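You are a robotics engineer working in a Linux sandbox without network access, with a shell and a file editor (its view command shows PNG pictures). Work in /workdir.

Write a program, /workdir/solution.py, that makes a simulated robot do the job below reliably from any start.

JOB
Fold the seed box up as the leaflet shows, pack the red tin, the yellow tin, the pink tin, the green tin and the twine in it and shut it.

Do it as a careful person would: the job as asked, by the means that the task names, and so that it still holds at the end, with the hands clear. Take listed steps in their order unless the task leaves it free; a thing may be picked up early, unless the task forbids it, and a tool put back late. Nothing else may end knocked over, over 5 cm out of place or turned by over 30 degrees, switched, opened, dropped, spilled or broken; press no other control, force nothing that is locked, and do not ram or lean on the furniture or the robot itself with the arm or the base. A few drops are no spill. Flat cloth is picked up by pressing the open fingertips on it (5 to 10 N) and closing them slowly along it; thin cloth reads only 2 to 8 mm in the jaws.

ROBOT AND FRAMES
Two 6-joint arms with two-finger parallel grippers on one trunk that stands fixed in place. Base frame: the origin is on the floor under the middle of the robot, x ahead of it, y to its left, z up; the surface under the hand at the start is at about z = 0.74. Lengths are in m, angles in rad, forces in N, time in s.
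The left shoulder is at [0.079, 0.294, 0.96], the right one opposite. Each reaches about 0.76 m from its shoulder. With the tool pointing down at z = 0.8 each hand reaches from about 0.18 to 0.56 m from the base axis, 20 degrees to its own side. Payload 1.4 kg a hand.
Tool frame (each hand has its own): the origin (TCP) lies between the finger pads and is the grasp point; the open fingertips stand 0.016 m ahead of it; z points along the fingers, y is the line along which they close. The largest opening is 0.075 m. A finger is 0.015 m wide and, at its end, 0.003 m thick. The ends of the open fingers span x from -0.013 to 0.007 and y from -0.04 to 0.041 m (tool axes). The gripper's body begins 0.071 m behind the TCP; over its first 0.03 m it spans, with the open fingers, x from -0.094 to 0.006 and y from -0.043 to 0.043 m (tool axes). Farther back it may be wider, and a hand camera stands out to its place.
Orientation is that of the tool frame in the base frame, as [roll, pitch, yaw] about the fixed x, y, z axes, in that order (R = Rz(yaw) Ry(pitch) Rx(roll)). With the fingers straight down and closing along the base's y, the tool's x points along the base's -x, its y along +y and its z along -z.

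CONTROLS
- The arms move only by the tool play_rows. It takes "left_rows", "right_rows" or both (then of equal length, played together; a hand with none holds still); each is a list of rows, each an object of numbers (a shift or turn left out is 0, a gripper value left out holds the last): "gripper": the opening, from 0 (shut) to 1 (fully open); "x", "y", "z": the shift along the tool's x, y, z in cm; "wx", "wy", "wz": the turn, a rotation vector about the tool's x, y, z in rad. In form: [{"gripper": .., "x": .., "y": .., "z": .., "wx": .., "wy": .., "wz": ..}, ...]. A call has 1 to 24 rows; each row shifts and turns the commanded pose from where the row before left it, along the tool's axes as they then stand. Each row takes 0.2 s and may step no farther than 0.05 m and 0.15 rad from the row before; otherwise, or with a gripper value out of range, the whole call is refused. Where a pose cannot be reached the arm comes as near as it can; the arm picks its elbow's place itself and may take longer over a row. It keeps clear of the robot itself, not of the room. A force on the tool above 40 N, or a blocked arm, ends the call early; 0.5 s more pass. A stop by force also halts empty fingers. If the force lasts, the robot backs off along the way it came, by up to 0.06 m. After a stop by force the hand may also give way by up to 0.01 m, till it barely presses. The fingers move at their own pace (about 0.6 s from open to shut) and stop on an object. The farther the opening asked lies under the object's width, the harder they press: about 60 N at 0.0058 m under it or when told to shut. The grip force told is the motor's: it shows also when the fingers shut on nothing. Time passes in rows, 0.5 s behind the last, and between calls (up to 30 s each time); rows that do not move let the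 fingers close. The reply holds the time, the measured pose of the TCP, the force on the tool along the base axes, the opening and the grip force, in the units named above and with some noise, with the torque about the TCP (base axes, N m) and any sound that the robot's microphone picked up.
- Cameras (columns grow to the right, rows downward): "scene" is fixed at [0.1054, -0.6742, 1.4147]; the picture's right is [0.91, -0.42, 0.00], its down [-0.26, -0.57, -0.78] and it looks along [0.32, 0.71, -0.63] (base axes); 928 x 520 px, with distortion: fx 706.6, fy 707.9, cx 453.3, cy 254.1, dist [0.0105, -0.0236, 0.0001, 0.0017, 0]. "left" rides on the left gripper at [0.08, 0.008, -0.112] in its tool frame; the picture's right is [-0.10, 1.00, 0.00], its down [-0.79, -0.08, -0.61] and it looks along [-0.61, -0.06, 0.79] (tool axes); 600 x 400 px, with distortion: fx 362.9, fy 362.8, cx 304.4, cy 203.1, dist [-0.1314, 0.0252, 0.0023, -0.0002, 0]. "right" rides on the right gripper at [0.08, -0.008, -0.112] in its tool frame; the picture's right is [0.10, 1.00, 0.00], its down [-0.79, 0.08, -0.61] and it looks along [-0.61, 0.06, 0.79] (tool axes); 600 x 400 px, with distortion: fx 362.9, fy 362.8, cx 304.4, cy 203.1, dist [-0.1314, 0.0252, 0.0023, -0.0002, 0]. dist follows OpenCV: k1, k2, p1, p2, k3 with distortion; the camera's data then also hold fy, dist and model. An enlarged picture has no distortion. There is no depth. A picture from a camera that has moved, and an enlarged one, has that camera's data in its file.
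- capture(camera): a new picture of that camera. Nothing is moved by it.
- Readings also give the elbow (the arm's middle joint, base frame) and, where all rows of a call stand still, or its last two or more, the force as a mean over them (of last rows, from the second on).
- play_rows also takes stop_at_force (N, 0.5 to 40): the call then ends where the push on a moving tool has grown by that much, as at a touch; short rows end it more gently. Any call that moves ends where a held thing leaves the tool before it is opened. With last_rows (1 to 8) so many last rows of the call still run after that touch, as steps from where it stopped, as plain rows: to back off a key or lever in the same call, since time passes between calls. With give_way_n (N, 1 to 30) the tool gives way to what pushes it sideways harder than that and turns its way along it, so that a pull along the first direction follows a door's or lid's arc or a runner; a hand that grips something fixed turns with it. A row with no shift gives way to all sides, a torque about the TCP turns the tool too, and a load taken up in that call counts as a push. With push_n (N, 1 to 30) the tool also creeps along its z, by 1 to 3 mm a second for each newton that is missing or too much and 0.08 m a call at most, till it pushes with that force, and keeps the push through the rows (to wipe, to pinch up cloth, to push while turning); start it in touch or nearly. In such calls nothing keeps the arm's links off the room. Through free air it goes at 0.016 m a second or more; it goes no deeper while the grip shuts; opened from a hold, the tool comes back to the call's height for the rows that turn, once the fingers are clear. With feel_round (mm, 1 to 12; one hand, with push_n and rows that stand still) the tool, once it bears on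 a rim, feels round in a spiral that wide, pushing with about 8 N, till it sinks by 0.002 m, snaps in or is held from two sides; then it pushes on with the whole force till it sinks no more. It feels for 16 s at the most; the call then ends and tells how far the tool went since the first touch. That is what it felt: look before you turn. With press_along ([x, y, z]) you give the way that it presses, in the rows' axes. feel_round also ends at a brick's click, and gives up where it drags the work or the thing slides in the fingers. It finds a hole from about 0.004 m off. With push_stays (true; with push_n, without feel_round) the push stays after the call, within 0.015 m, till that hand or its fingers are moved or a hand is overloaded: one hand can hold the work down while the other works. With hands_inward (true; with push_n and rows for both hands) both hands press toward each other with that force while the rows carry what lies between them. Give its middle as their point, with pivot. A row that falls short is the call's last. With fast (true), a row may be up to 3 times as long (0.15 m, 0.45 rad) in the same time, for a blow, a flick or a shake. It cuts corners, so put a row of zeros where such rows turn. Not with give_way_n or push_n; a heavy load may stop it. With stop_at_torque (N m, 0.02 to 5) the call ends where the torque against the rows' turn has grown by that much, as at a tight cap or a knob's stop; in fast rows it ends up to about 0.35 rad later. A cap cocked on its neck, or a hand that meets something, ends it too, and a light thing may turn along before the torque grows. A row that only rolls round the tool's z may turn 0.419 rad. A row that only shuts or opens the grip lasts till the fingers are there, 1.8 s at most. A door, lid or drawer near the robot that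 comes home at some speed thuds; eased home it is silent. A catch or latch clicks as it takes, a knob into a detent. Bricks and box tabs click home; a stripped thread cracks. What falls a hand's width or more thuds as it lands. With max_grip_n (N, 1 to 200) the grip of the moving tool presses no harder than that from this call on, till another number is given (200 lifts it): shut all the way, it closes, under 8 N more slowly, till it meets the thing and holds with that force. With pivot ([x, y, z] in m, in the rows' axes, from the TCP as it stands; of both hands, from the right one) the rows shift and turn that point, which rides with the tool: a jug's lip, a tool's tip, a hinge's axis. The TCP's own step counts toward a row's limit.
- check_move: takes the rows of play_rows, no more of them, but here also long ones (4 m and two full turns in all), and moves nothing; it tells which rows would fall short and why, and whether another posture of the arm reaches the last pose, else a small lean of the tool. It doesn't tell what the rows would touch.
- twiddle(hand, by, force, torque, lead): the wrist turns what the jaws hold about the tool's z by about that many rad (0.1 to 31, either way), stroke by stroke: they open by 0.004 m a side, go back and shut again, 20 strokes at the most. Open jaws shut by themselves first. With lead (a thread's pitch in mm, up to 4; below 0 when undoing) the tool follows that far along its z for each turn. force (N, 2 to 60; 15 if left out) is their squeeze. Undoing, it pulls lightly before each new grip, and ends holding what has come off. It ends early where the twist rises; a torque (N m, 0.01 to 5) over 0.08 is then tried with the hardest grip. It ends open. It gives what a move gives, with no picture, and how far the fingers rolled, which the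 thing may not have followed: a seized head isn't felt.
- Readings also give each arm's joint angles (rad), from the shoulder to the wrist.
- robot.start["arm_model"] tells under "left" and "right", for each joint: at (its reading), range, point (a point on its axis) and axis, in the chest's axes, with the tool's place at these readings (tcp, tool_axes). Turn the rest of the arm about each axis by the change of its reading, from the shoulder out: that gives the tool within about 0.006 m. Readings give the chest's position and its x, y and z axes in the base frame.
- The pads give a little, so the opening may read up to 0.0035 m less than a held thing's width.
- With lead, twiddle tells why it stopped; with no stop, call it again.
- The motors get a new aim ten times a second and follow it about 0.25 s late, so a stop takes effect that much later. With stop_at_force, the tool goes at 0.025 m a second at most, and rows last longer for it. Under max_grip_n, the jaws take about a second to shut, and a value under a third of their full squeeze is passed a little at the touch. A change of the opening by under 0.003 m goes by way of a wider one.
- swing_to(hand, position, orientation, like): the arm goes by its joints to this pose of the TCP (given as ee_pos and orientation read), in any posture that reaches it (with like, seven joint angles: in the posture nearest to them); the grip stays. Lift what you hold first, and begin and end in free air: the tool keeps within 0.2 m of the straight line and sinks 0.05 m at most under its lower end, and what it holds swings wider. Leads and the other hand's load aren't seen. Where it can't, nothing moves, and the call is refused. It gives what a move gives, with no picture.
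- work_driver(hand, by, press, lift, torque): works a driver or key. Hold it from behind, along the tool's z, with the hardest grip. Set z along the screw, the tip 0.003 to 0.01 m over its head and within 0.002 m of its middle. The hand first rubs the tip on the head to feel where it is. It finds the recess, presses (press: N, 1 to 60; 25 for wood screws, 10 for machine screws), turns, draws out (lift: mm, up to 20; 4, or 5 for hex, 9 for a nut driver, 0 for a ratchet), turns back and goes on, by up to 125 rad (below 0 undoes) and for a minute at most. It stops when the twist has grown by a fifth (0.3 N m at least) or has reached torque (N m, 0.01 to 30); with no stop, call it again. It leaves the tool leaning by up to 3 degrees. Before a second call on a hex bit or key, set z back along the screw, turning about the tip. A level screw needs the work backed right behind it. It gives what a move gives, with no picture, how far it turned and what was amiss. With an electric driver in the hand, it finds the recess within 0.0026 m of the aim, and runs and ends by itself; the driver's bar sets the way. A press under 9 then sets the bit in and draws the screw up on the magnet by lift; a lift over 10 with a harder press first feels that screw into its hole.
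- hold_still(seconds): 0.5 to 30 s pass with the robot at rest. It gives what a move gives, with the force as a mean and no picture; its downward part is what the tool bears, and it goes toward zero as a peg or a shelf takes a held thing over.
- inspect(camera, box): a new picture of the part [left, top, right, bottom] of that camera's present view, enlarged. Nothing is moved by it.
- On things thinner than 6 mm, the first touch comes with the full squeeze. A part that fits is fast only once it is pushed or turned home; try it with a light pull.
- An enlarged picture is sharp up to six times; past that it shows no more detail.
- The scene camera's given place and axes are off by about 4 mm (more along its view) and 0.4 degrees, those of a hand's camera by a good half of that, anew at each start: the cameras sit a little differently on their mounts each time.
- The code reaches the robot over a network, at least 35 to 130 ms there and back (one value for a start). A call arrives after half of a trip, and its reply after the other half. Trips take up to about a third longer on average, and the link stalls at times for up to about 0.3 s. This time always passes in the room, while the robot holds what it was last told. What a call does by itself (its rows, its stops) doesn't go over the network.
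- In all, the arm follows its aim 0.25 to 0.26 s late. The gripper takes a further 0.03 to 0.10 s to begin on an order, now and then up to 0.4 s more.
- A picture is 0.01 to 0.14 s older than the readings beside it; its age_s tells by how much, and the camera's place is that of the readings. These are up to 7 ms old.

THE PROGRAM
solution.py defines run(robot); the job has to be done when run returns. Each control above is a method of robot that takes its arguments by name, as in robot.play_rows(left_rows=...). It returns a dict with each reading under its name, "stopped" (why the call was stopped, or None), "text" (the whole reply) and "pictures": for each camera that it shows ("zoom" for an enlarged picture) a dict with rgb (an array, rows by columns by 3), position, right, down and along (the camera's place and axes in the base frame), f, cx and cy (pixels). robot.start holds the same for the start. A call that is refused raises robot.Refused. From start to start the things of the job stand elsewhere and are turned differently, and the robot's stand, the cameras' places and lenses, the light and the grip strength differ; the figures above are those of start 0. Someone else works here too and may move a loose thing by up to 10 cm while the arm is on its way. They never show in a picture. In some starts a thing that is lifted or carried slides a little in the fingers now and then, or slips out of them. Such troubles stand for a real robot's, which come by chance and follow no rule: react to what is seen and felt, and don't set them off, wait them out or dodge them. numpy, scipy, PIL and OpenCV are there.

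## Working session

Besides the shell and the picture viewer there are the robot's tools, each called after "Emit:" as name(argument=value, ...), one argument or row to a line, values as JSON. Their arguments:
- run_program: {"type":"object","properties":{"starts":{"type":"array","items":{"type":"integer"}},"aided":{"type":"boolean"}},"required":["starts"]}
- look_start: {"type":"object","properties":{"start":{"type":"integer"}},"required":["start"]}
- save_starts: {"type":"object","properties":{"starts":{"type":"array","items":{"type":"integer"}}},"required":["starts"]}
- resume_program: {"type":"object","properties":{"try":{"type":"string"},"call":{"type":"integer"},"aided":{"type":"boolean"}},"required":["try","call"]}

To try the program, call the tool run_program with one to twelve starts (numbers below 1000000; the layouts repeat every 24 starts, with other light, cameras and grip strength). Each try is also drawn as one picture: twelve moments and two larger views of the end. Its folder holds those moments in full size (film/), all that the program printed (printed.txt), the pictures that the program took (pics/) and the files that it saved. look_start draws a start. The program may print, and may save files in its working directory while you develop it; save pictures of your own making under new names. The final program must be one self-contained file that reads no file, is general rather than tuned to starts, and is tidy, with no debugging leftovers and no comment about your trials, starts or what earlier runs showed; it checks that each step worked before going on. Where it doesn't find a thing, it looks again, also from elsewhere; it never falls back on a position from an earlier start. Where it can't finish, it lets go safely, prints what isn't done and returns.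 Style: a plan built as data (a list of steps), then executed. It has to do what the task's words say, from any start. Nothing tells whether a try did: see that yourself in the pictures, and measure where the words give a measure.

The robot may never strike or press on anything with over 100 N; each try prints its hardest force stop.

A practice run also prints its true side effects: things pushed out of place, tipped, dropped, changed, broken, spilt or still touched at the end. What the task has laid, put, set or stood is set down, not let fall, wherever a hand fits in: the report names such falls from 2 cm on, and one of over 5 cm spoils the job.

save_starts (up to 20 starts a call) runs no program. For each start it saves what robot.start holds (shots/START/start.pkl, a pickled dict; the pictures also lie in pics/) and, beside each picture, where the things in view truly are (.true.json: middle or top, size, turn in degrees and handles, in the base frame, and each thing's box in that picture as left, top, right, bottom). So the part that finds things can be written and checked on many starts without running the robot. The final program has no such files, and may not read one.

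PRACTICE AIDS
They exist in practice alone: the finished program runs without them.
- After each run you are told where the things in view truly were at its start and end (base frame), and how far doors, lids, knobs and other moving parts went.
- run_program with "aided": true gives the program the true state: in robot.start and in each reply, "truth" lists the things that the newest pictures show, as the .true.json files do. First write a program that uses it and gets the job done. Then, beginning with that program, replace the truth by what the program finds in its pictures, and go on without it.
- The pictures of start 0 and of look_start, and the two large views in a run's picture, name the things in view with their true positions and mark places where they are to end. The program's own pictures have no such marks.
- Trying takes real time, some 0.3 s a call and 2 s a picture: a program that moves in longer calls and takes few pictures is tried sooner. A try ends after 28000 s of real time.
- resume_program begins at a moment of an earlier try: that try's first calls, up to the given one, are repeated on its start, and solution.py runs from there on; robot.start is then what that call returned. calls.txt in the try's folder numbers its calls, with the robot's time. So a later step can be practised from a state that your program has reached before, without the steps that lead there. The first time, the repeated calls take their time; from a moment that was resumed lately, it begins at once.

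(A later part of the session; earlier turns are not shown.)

View /tmp/end076.png

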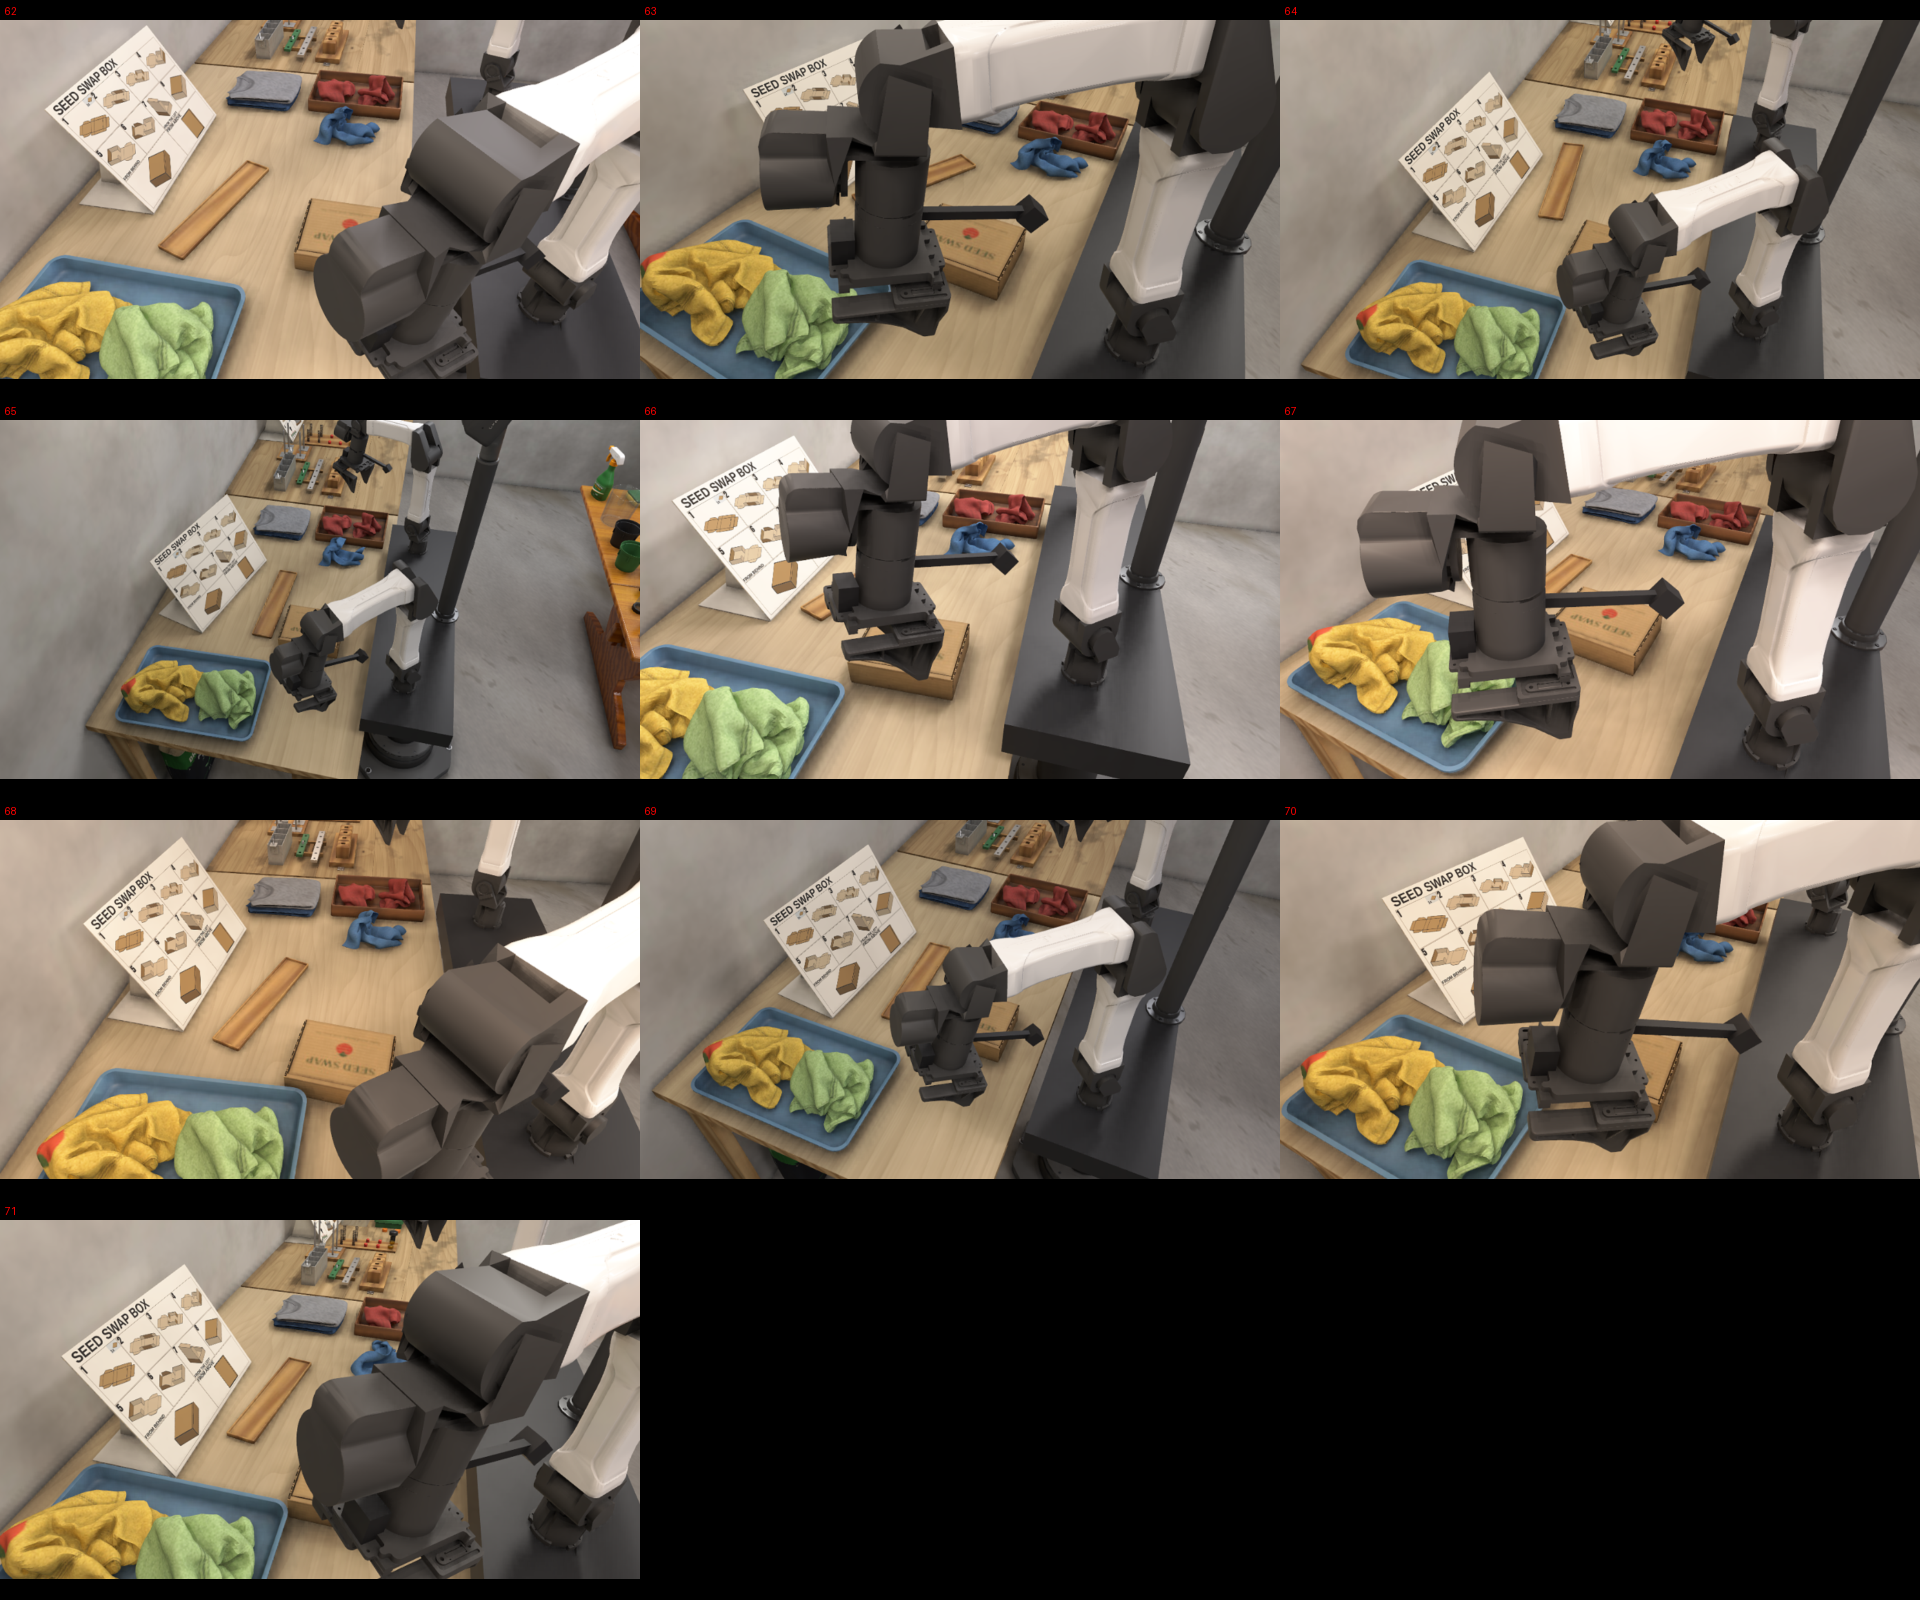

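```bash
cd /workdir; for s in 62 63 64 65 66 67 68 69 70 71; do echo $s $(ls runs/076_start$s/pics/*.png | xargs -n1 basename | tail -14 | tr '\n' ' '); done; python3 -c "
from PIL import Image, ImageDraw
import glob
ims=[]
for s in range(62,72):
    fs=sorted(glob.glob(f'runs/076_start{s}/pics/*.png'))[-2:]
    for f in fs:
        im=Image.open(f).convert('RGB').resize((480,320))
        ImageDraw.Draw(im).text((5,5),f'{s} '+f.split('/')[-1],fill=(255,0,0))
        ims.append(im)
M=Image.new('RGB',(480*4,320*5))
for i,im in enumerate(ims): M.paste(im,((i%4)*480,(i//4)*320))
M.save('/tmp/end076b.png')
"
```

```text
62 692_left.png 699_left.png 701_left.png 712_left.png 718_left.png 720_left.png 729_left.png 735_left.png 740_right.png 743_right.png 764_left.png 766_left.png 790_left.png 792_left.png
63 769_right.png 776_right.png 780_left.png 791_left.png 797_left.png 799_left.png 811_left.png 818_left.png 823_right.png 825_right.png 846_left.png 848_left.png 871_left.png 873_left.png
64 707_right.png 709_right.png 721_right.png 728_right.png 730_right.png 742_right.png 748_right.png 752_right.png 754_right.png 776_left.png 778_left.png 780_left.png 803_left.png 806_left.png
65 841_right.png 846_right.png 848_right.png 860_right.png 866_right.png 870_left.png 882_left.png 889_left.png 894_right.png 896_right.png 917_left.png 919_left.png 943_left.png 945_left.png
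66 633_right.png 639_right.png 642_left.png 654_left.png 660_left.png 663_left.png 675_left.png 681_left.png 686_right.png 688_right.png 710_left.png 712_left.png 735_left.png 738_left.png
67 656_left.png 658_left.png 670_left.png 676_left.png 678_left.png 689_left.png 696_left.png 698_left.png 703_right.png 705_right.png 726_left.png 728_left.png 752_left.png 754_left.png
68 587_right.png 593_right.png 595_right.png 606_right.png 611_right.png 613_right.png 624_right.png 629_right.png 634_right.png 636_right.png 657_left.png 659_left.png 680_left.png 683_left.png
69 848_left.png 854_left.png 856_left.png 868_left.png 874_left.png 876_left.png 888_left.png 894_left.png 900_right.png 902_right.png 923_left.png 925_left.png 949_left.png 951_left.png
70 645_right.png 652_right.png 654_right.png 666_right.png 672_right.png 675_left.png 688_left.png 694_left.png 699_right.png 701_right.png 721_left.png 723_left.png 746_left.png 748_left.png
71 730_left.png 743_left.png 749_left.png 752_right.png 763_right.png 764_left.png 766_left.png 772_right.png 777_right.png 780_right.png 801_left.png 803_left.png 827_left.png 829_left.png
```

View /tmp/end076b.png

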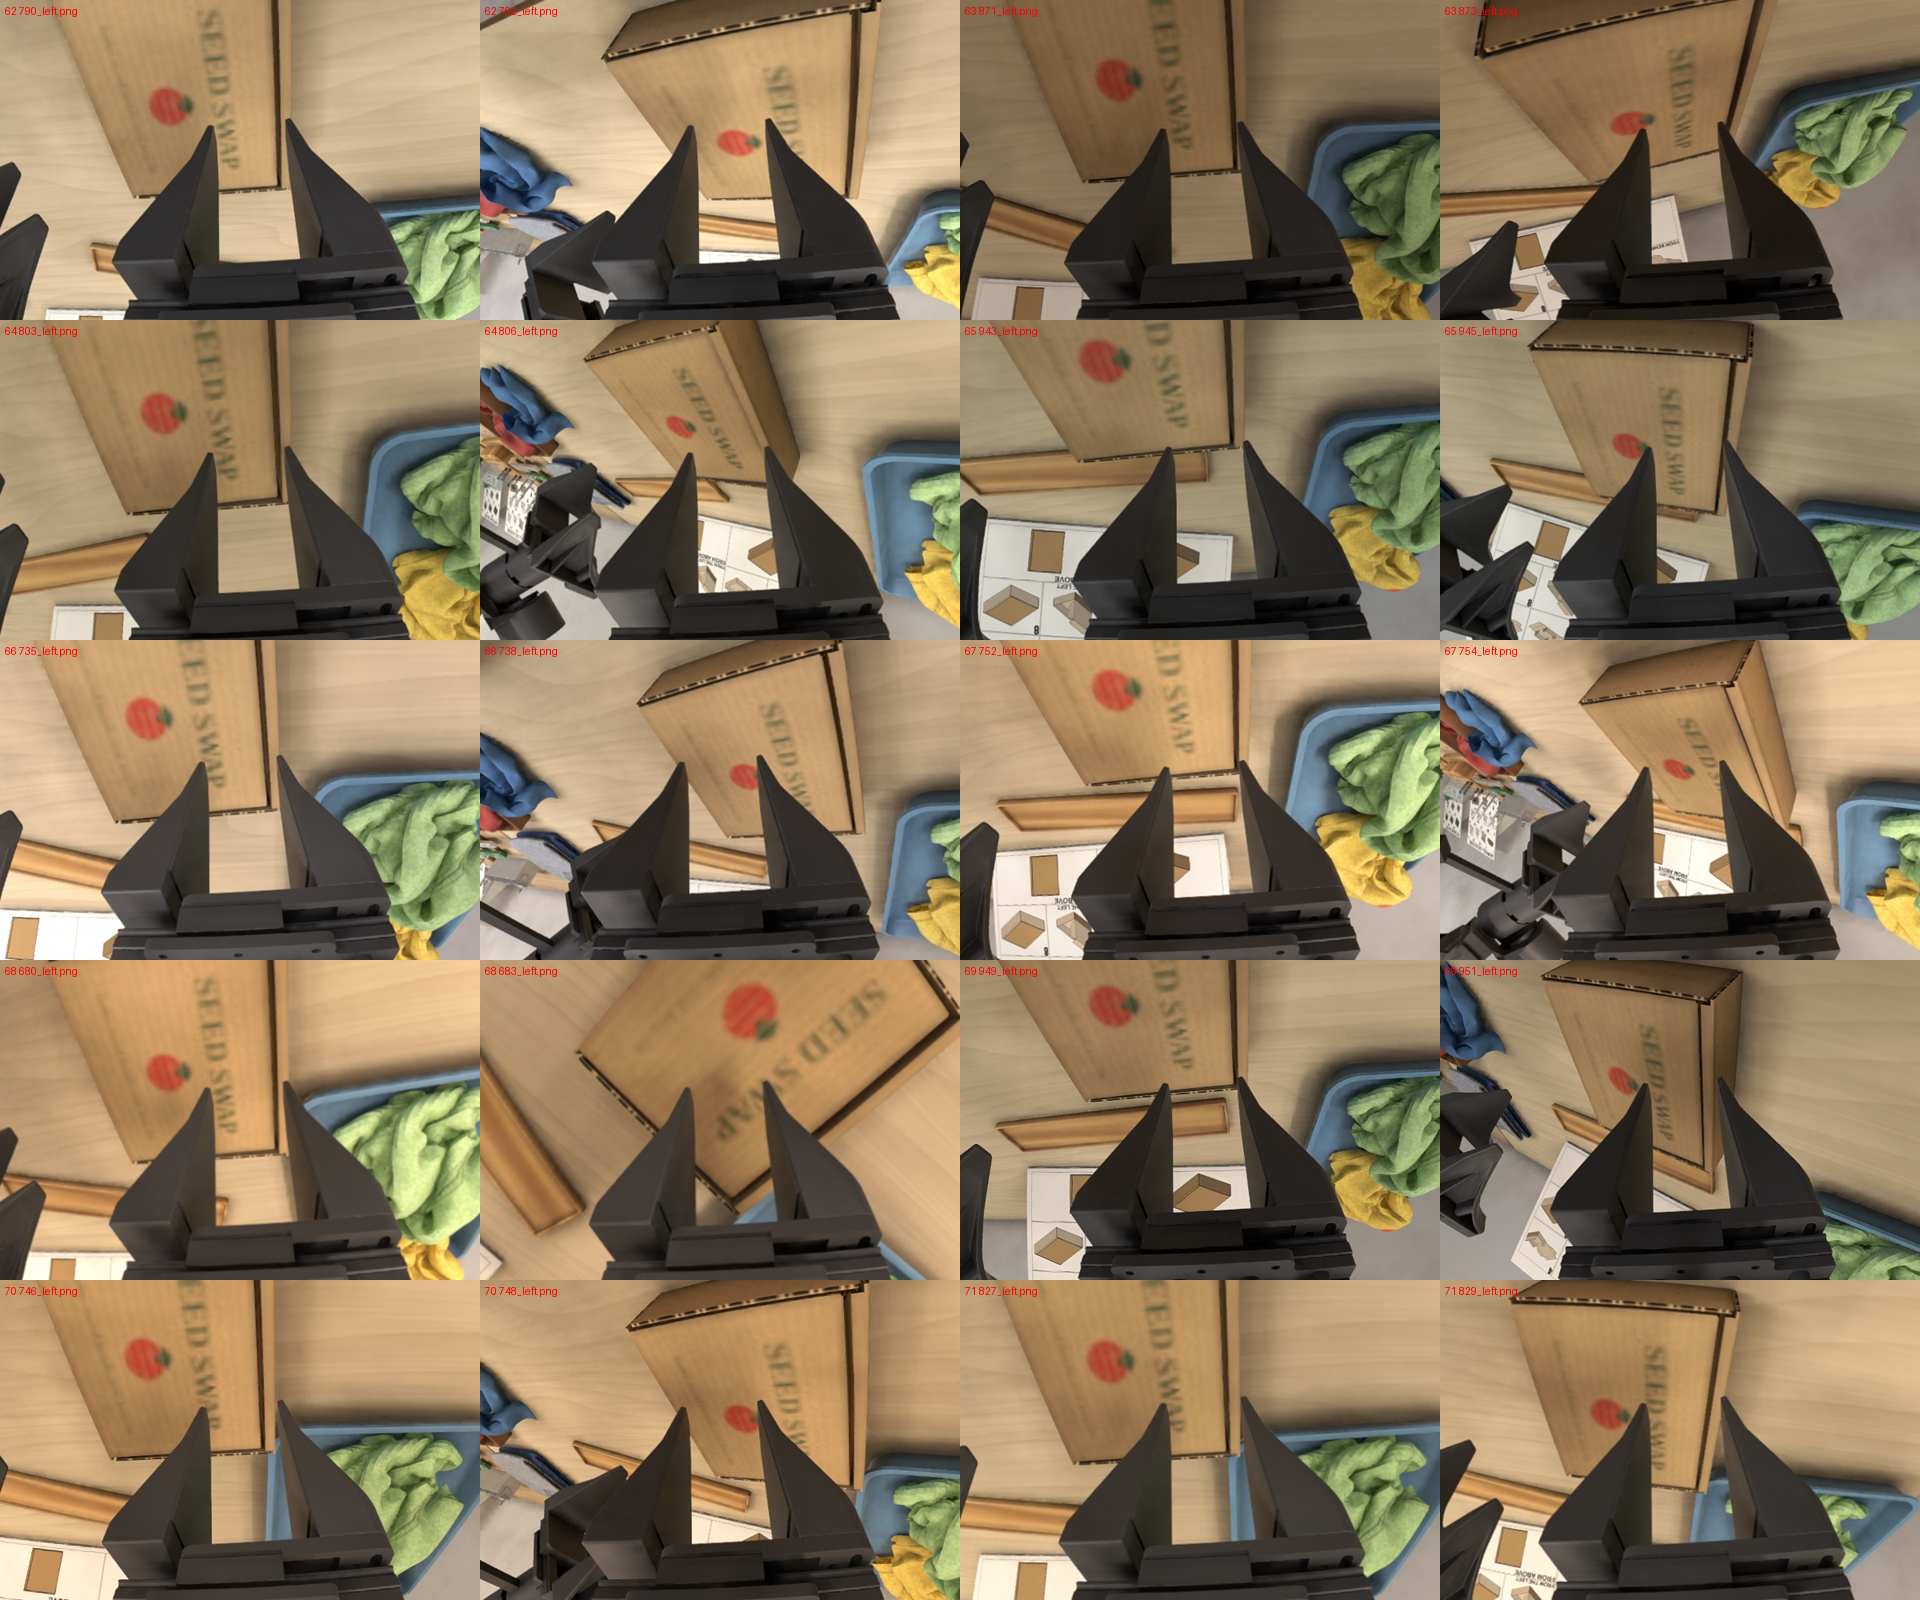

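```bash
cd /workdir; python3 -c "
from PIL import Image, ImageDraw
P={62:(740,743),63:(823,825),64:(752,754),65:(894,896),66:(686,688),67:(703,705),68:(634,636),69:(900,902),70:(699,701),71:(777,780)}
ims=[]
for s,ns in P.items():
    for n in ns:
        im=Image.open(f'runs/076_start{s}/pics/{n}_right.png').convert('RGB').resize((480,320))
        ImageDraw.Draw(im).text((5,5),f'{s} {n}',fill=(255,0,0))
        ims.append(im)
M=Image.new('RGB',(480*4,320*5))
for i,im in enumerate(ims): M.paste(im,((i%4)*480,(i//4)*320))
M.save('/tmp/end076c.png')
"
```

```text
(no output)
```

View /tmp/end076c.png

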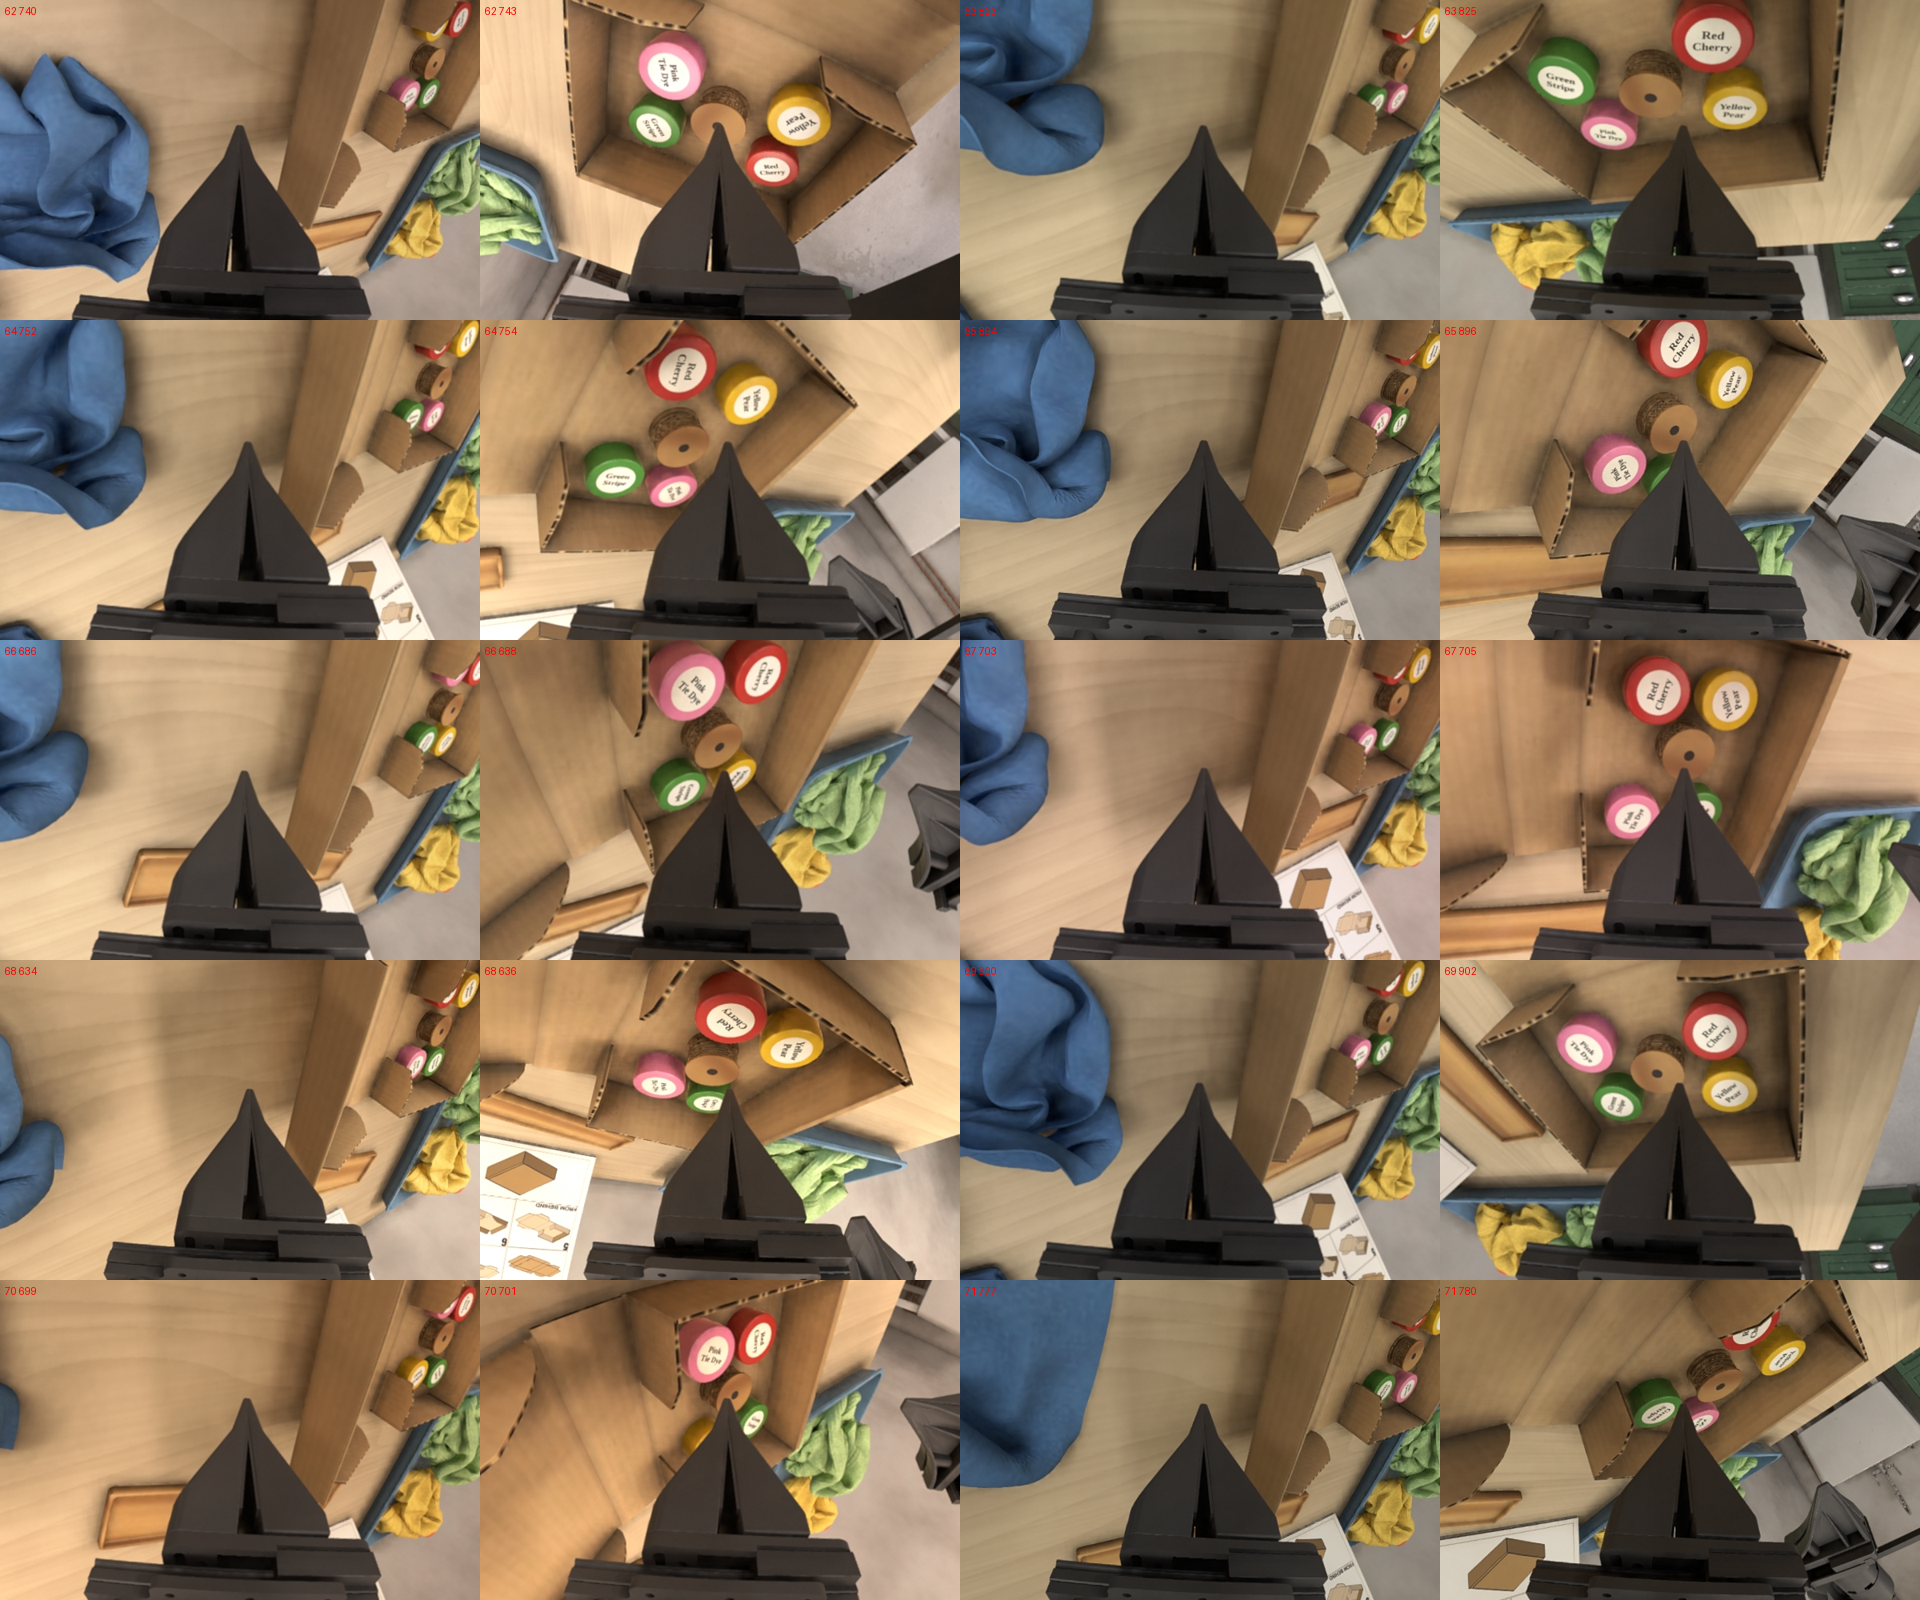

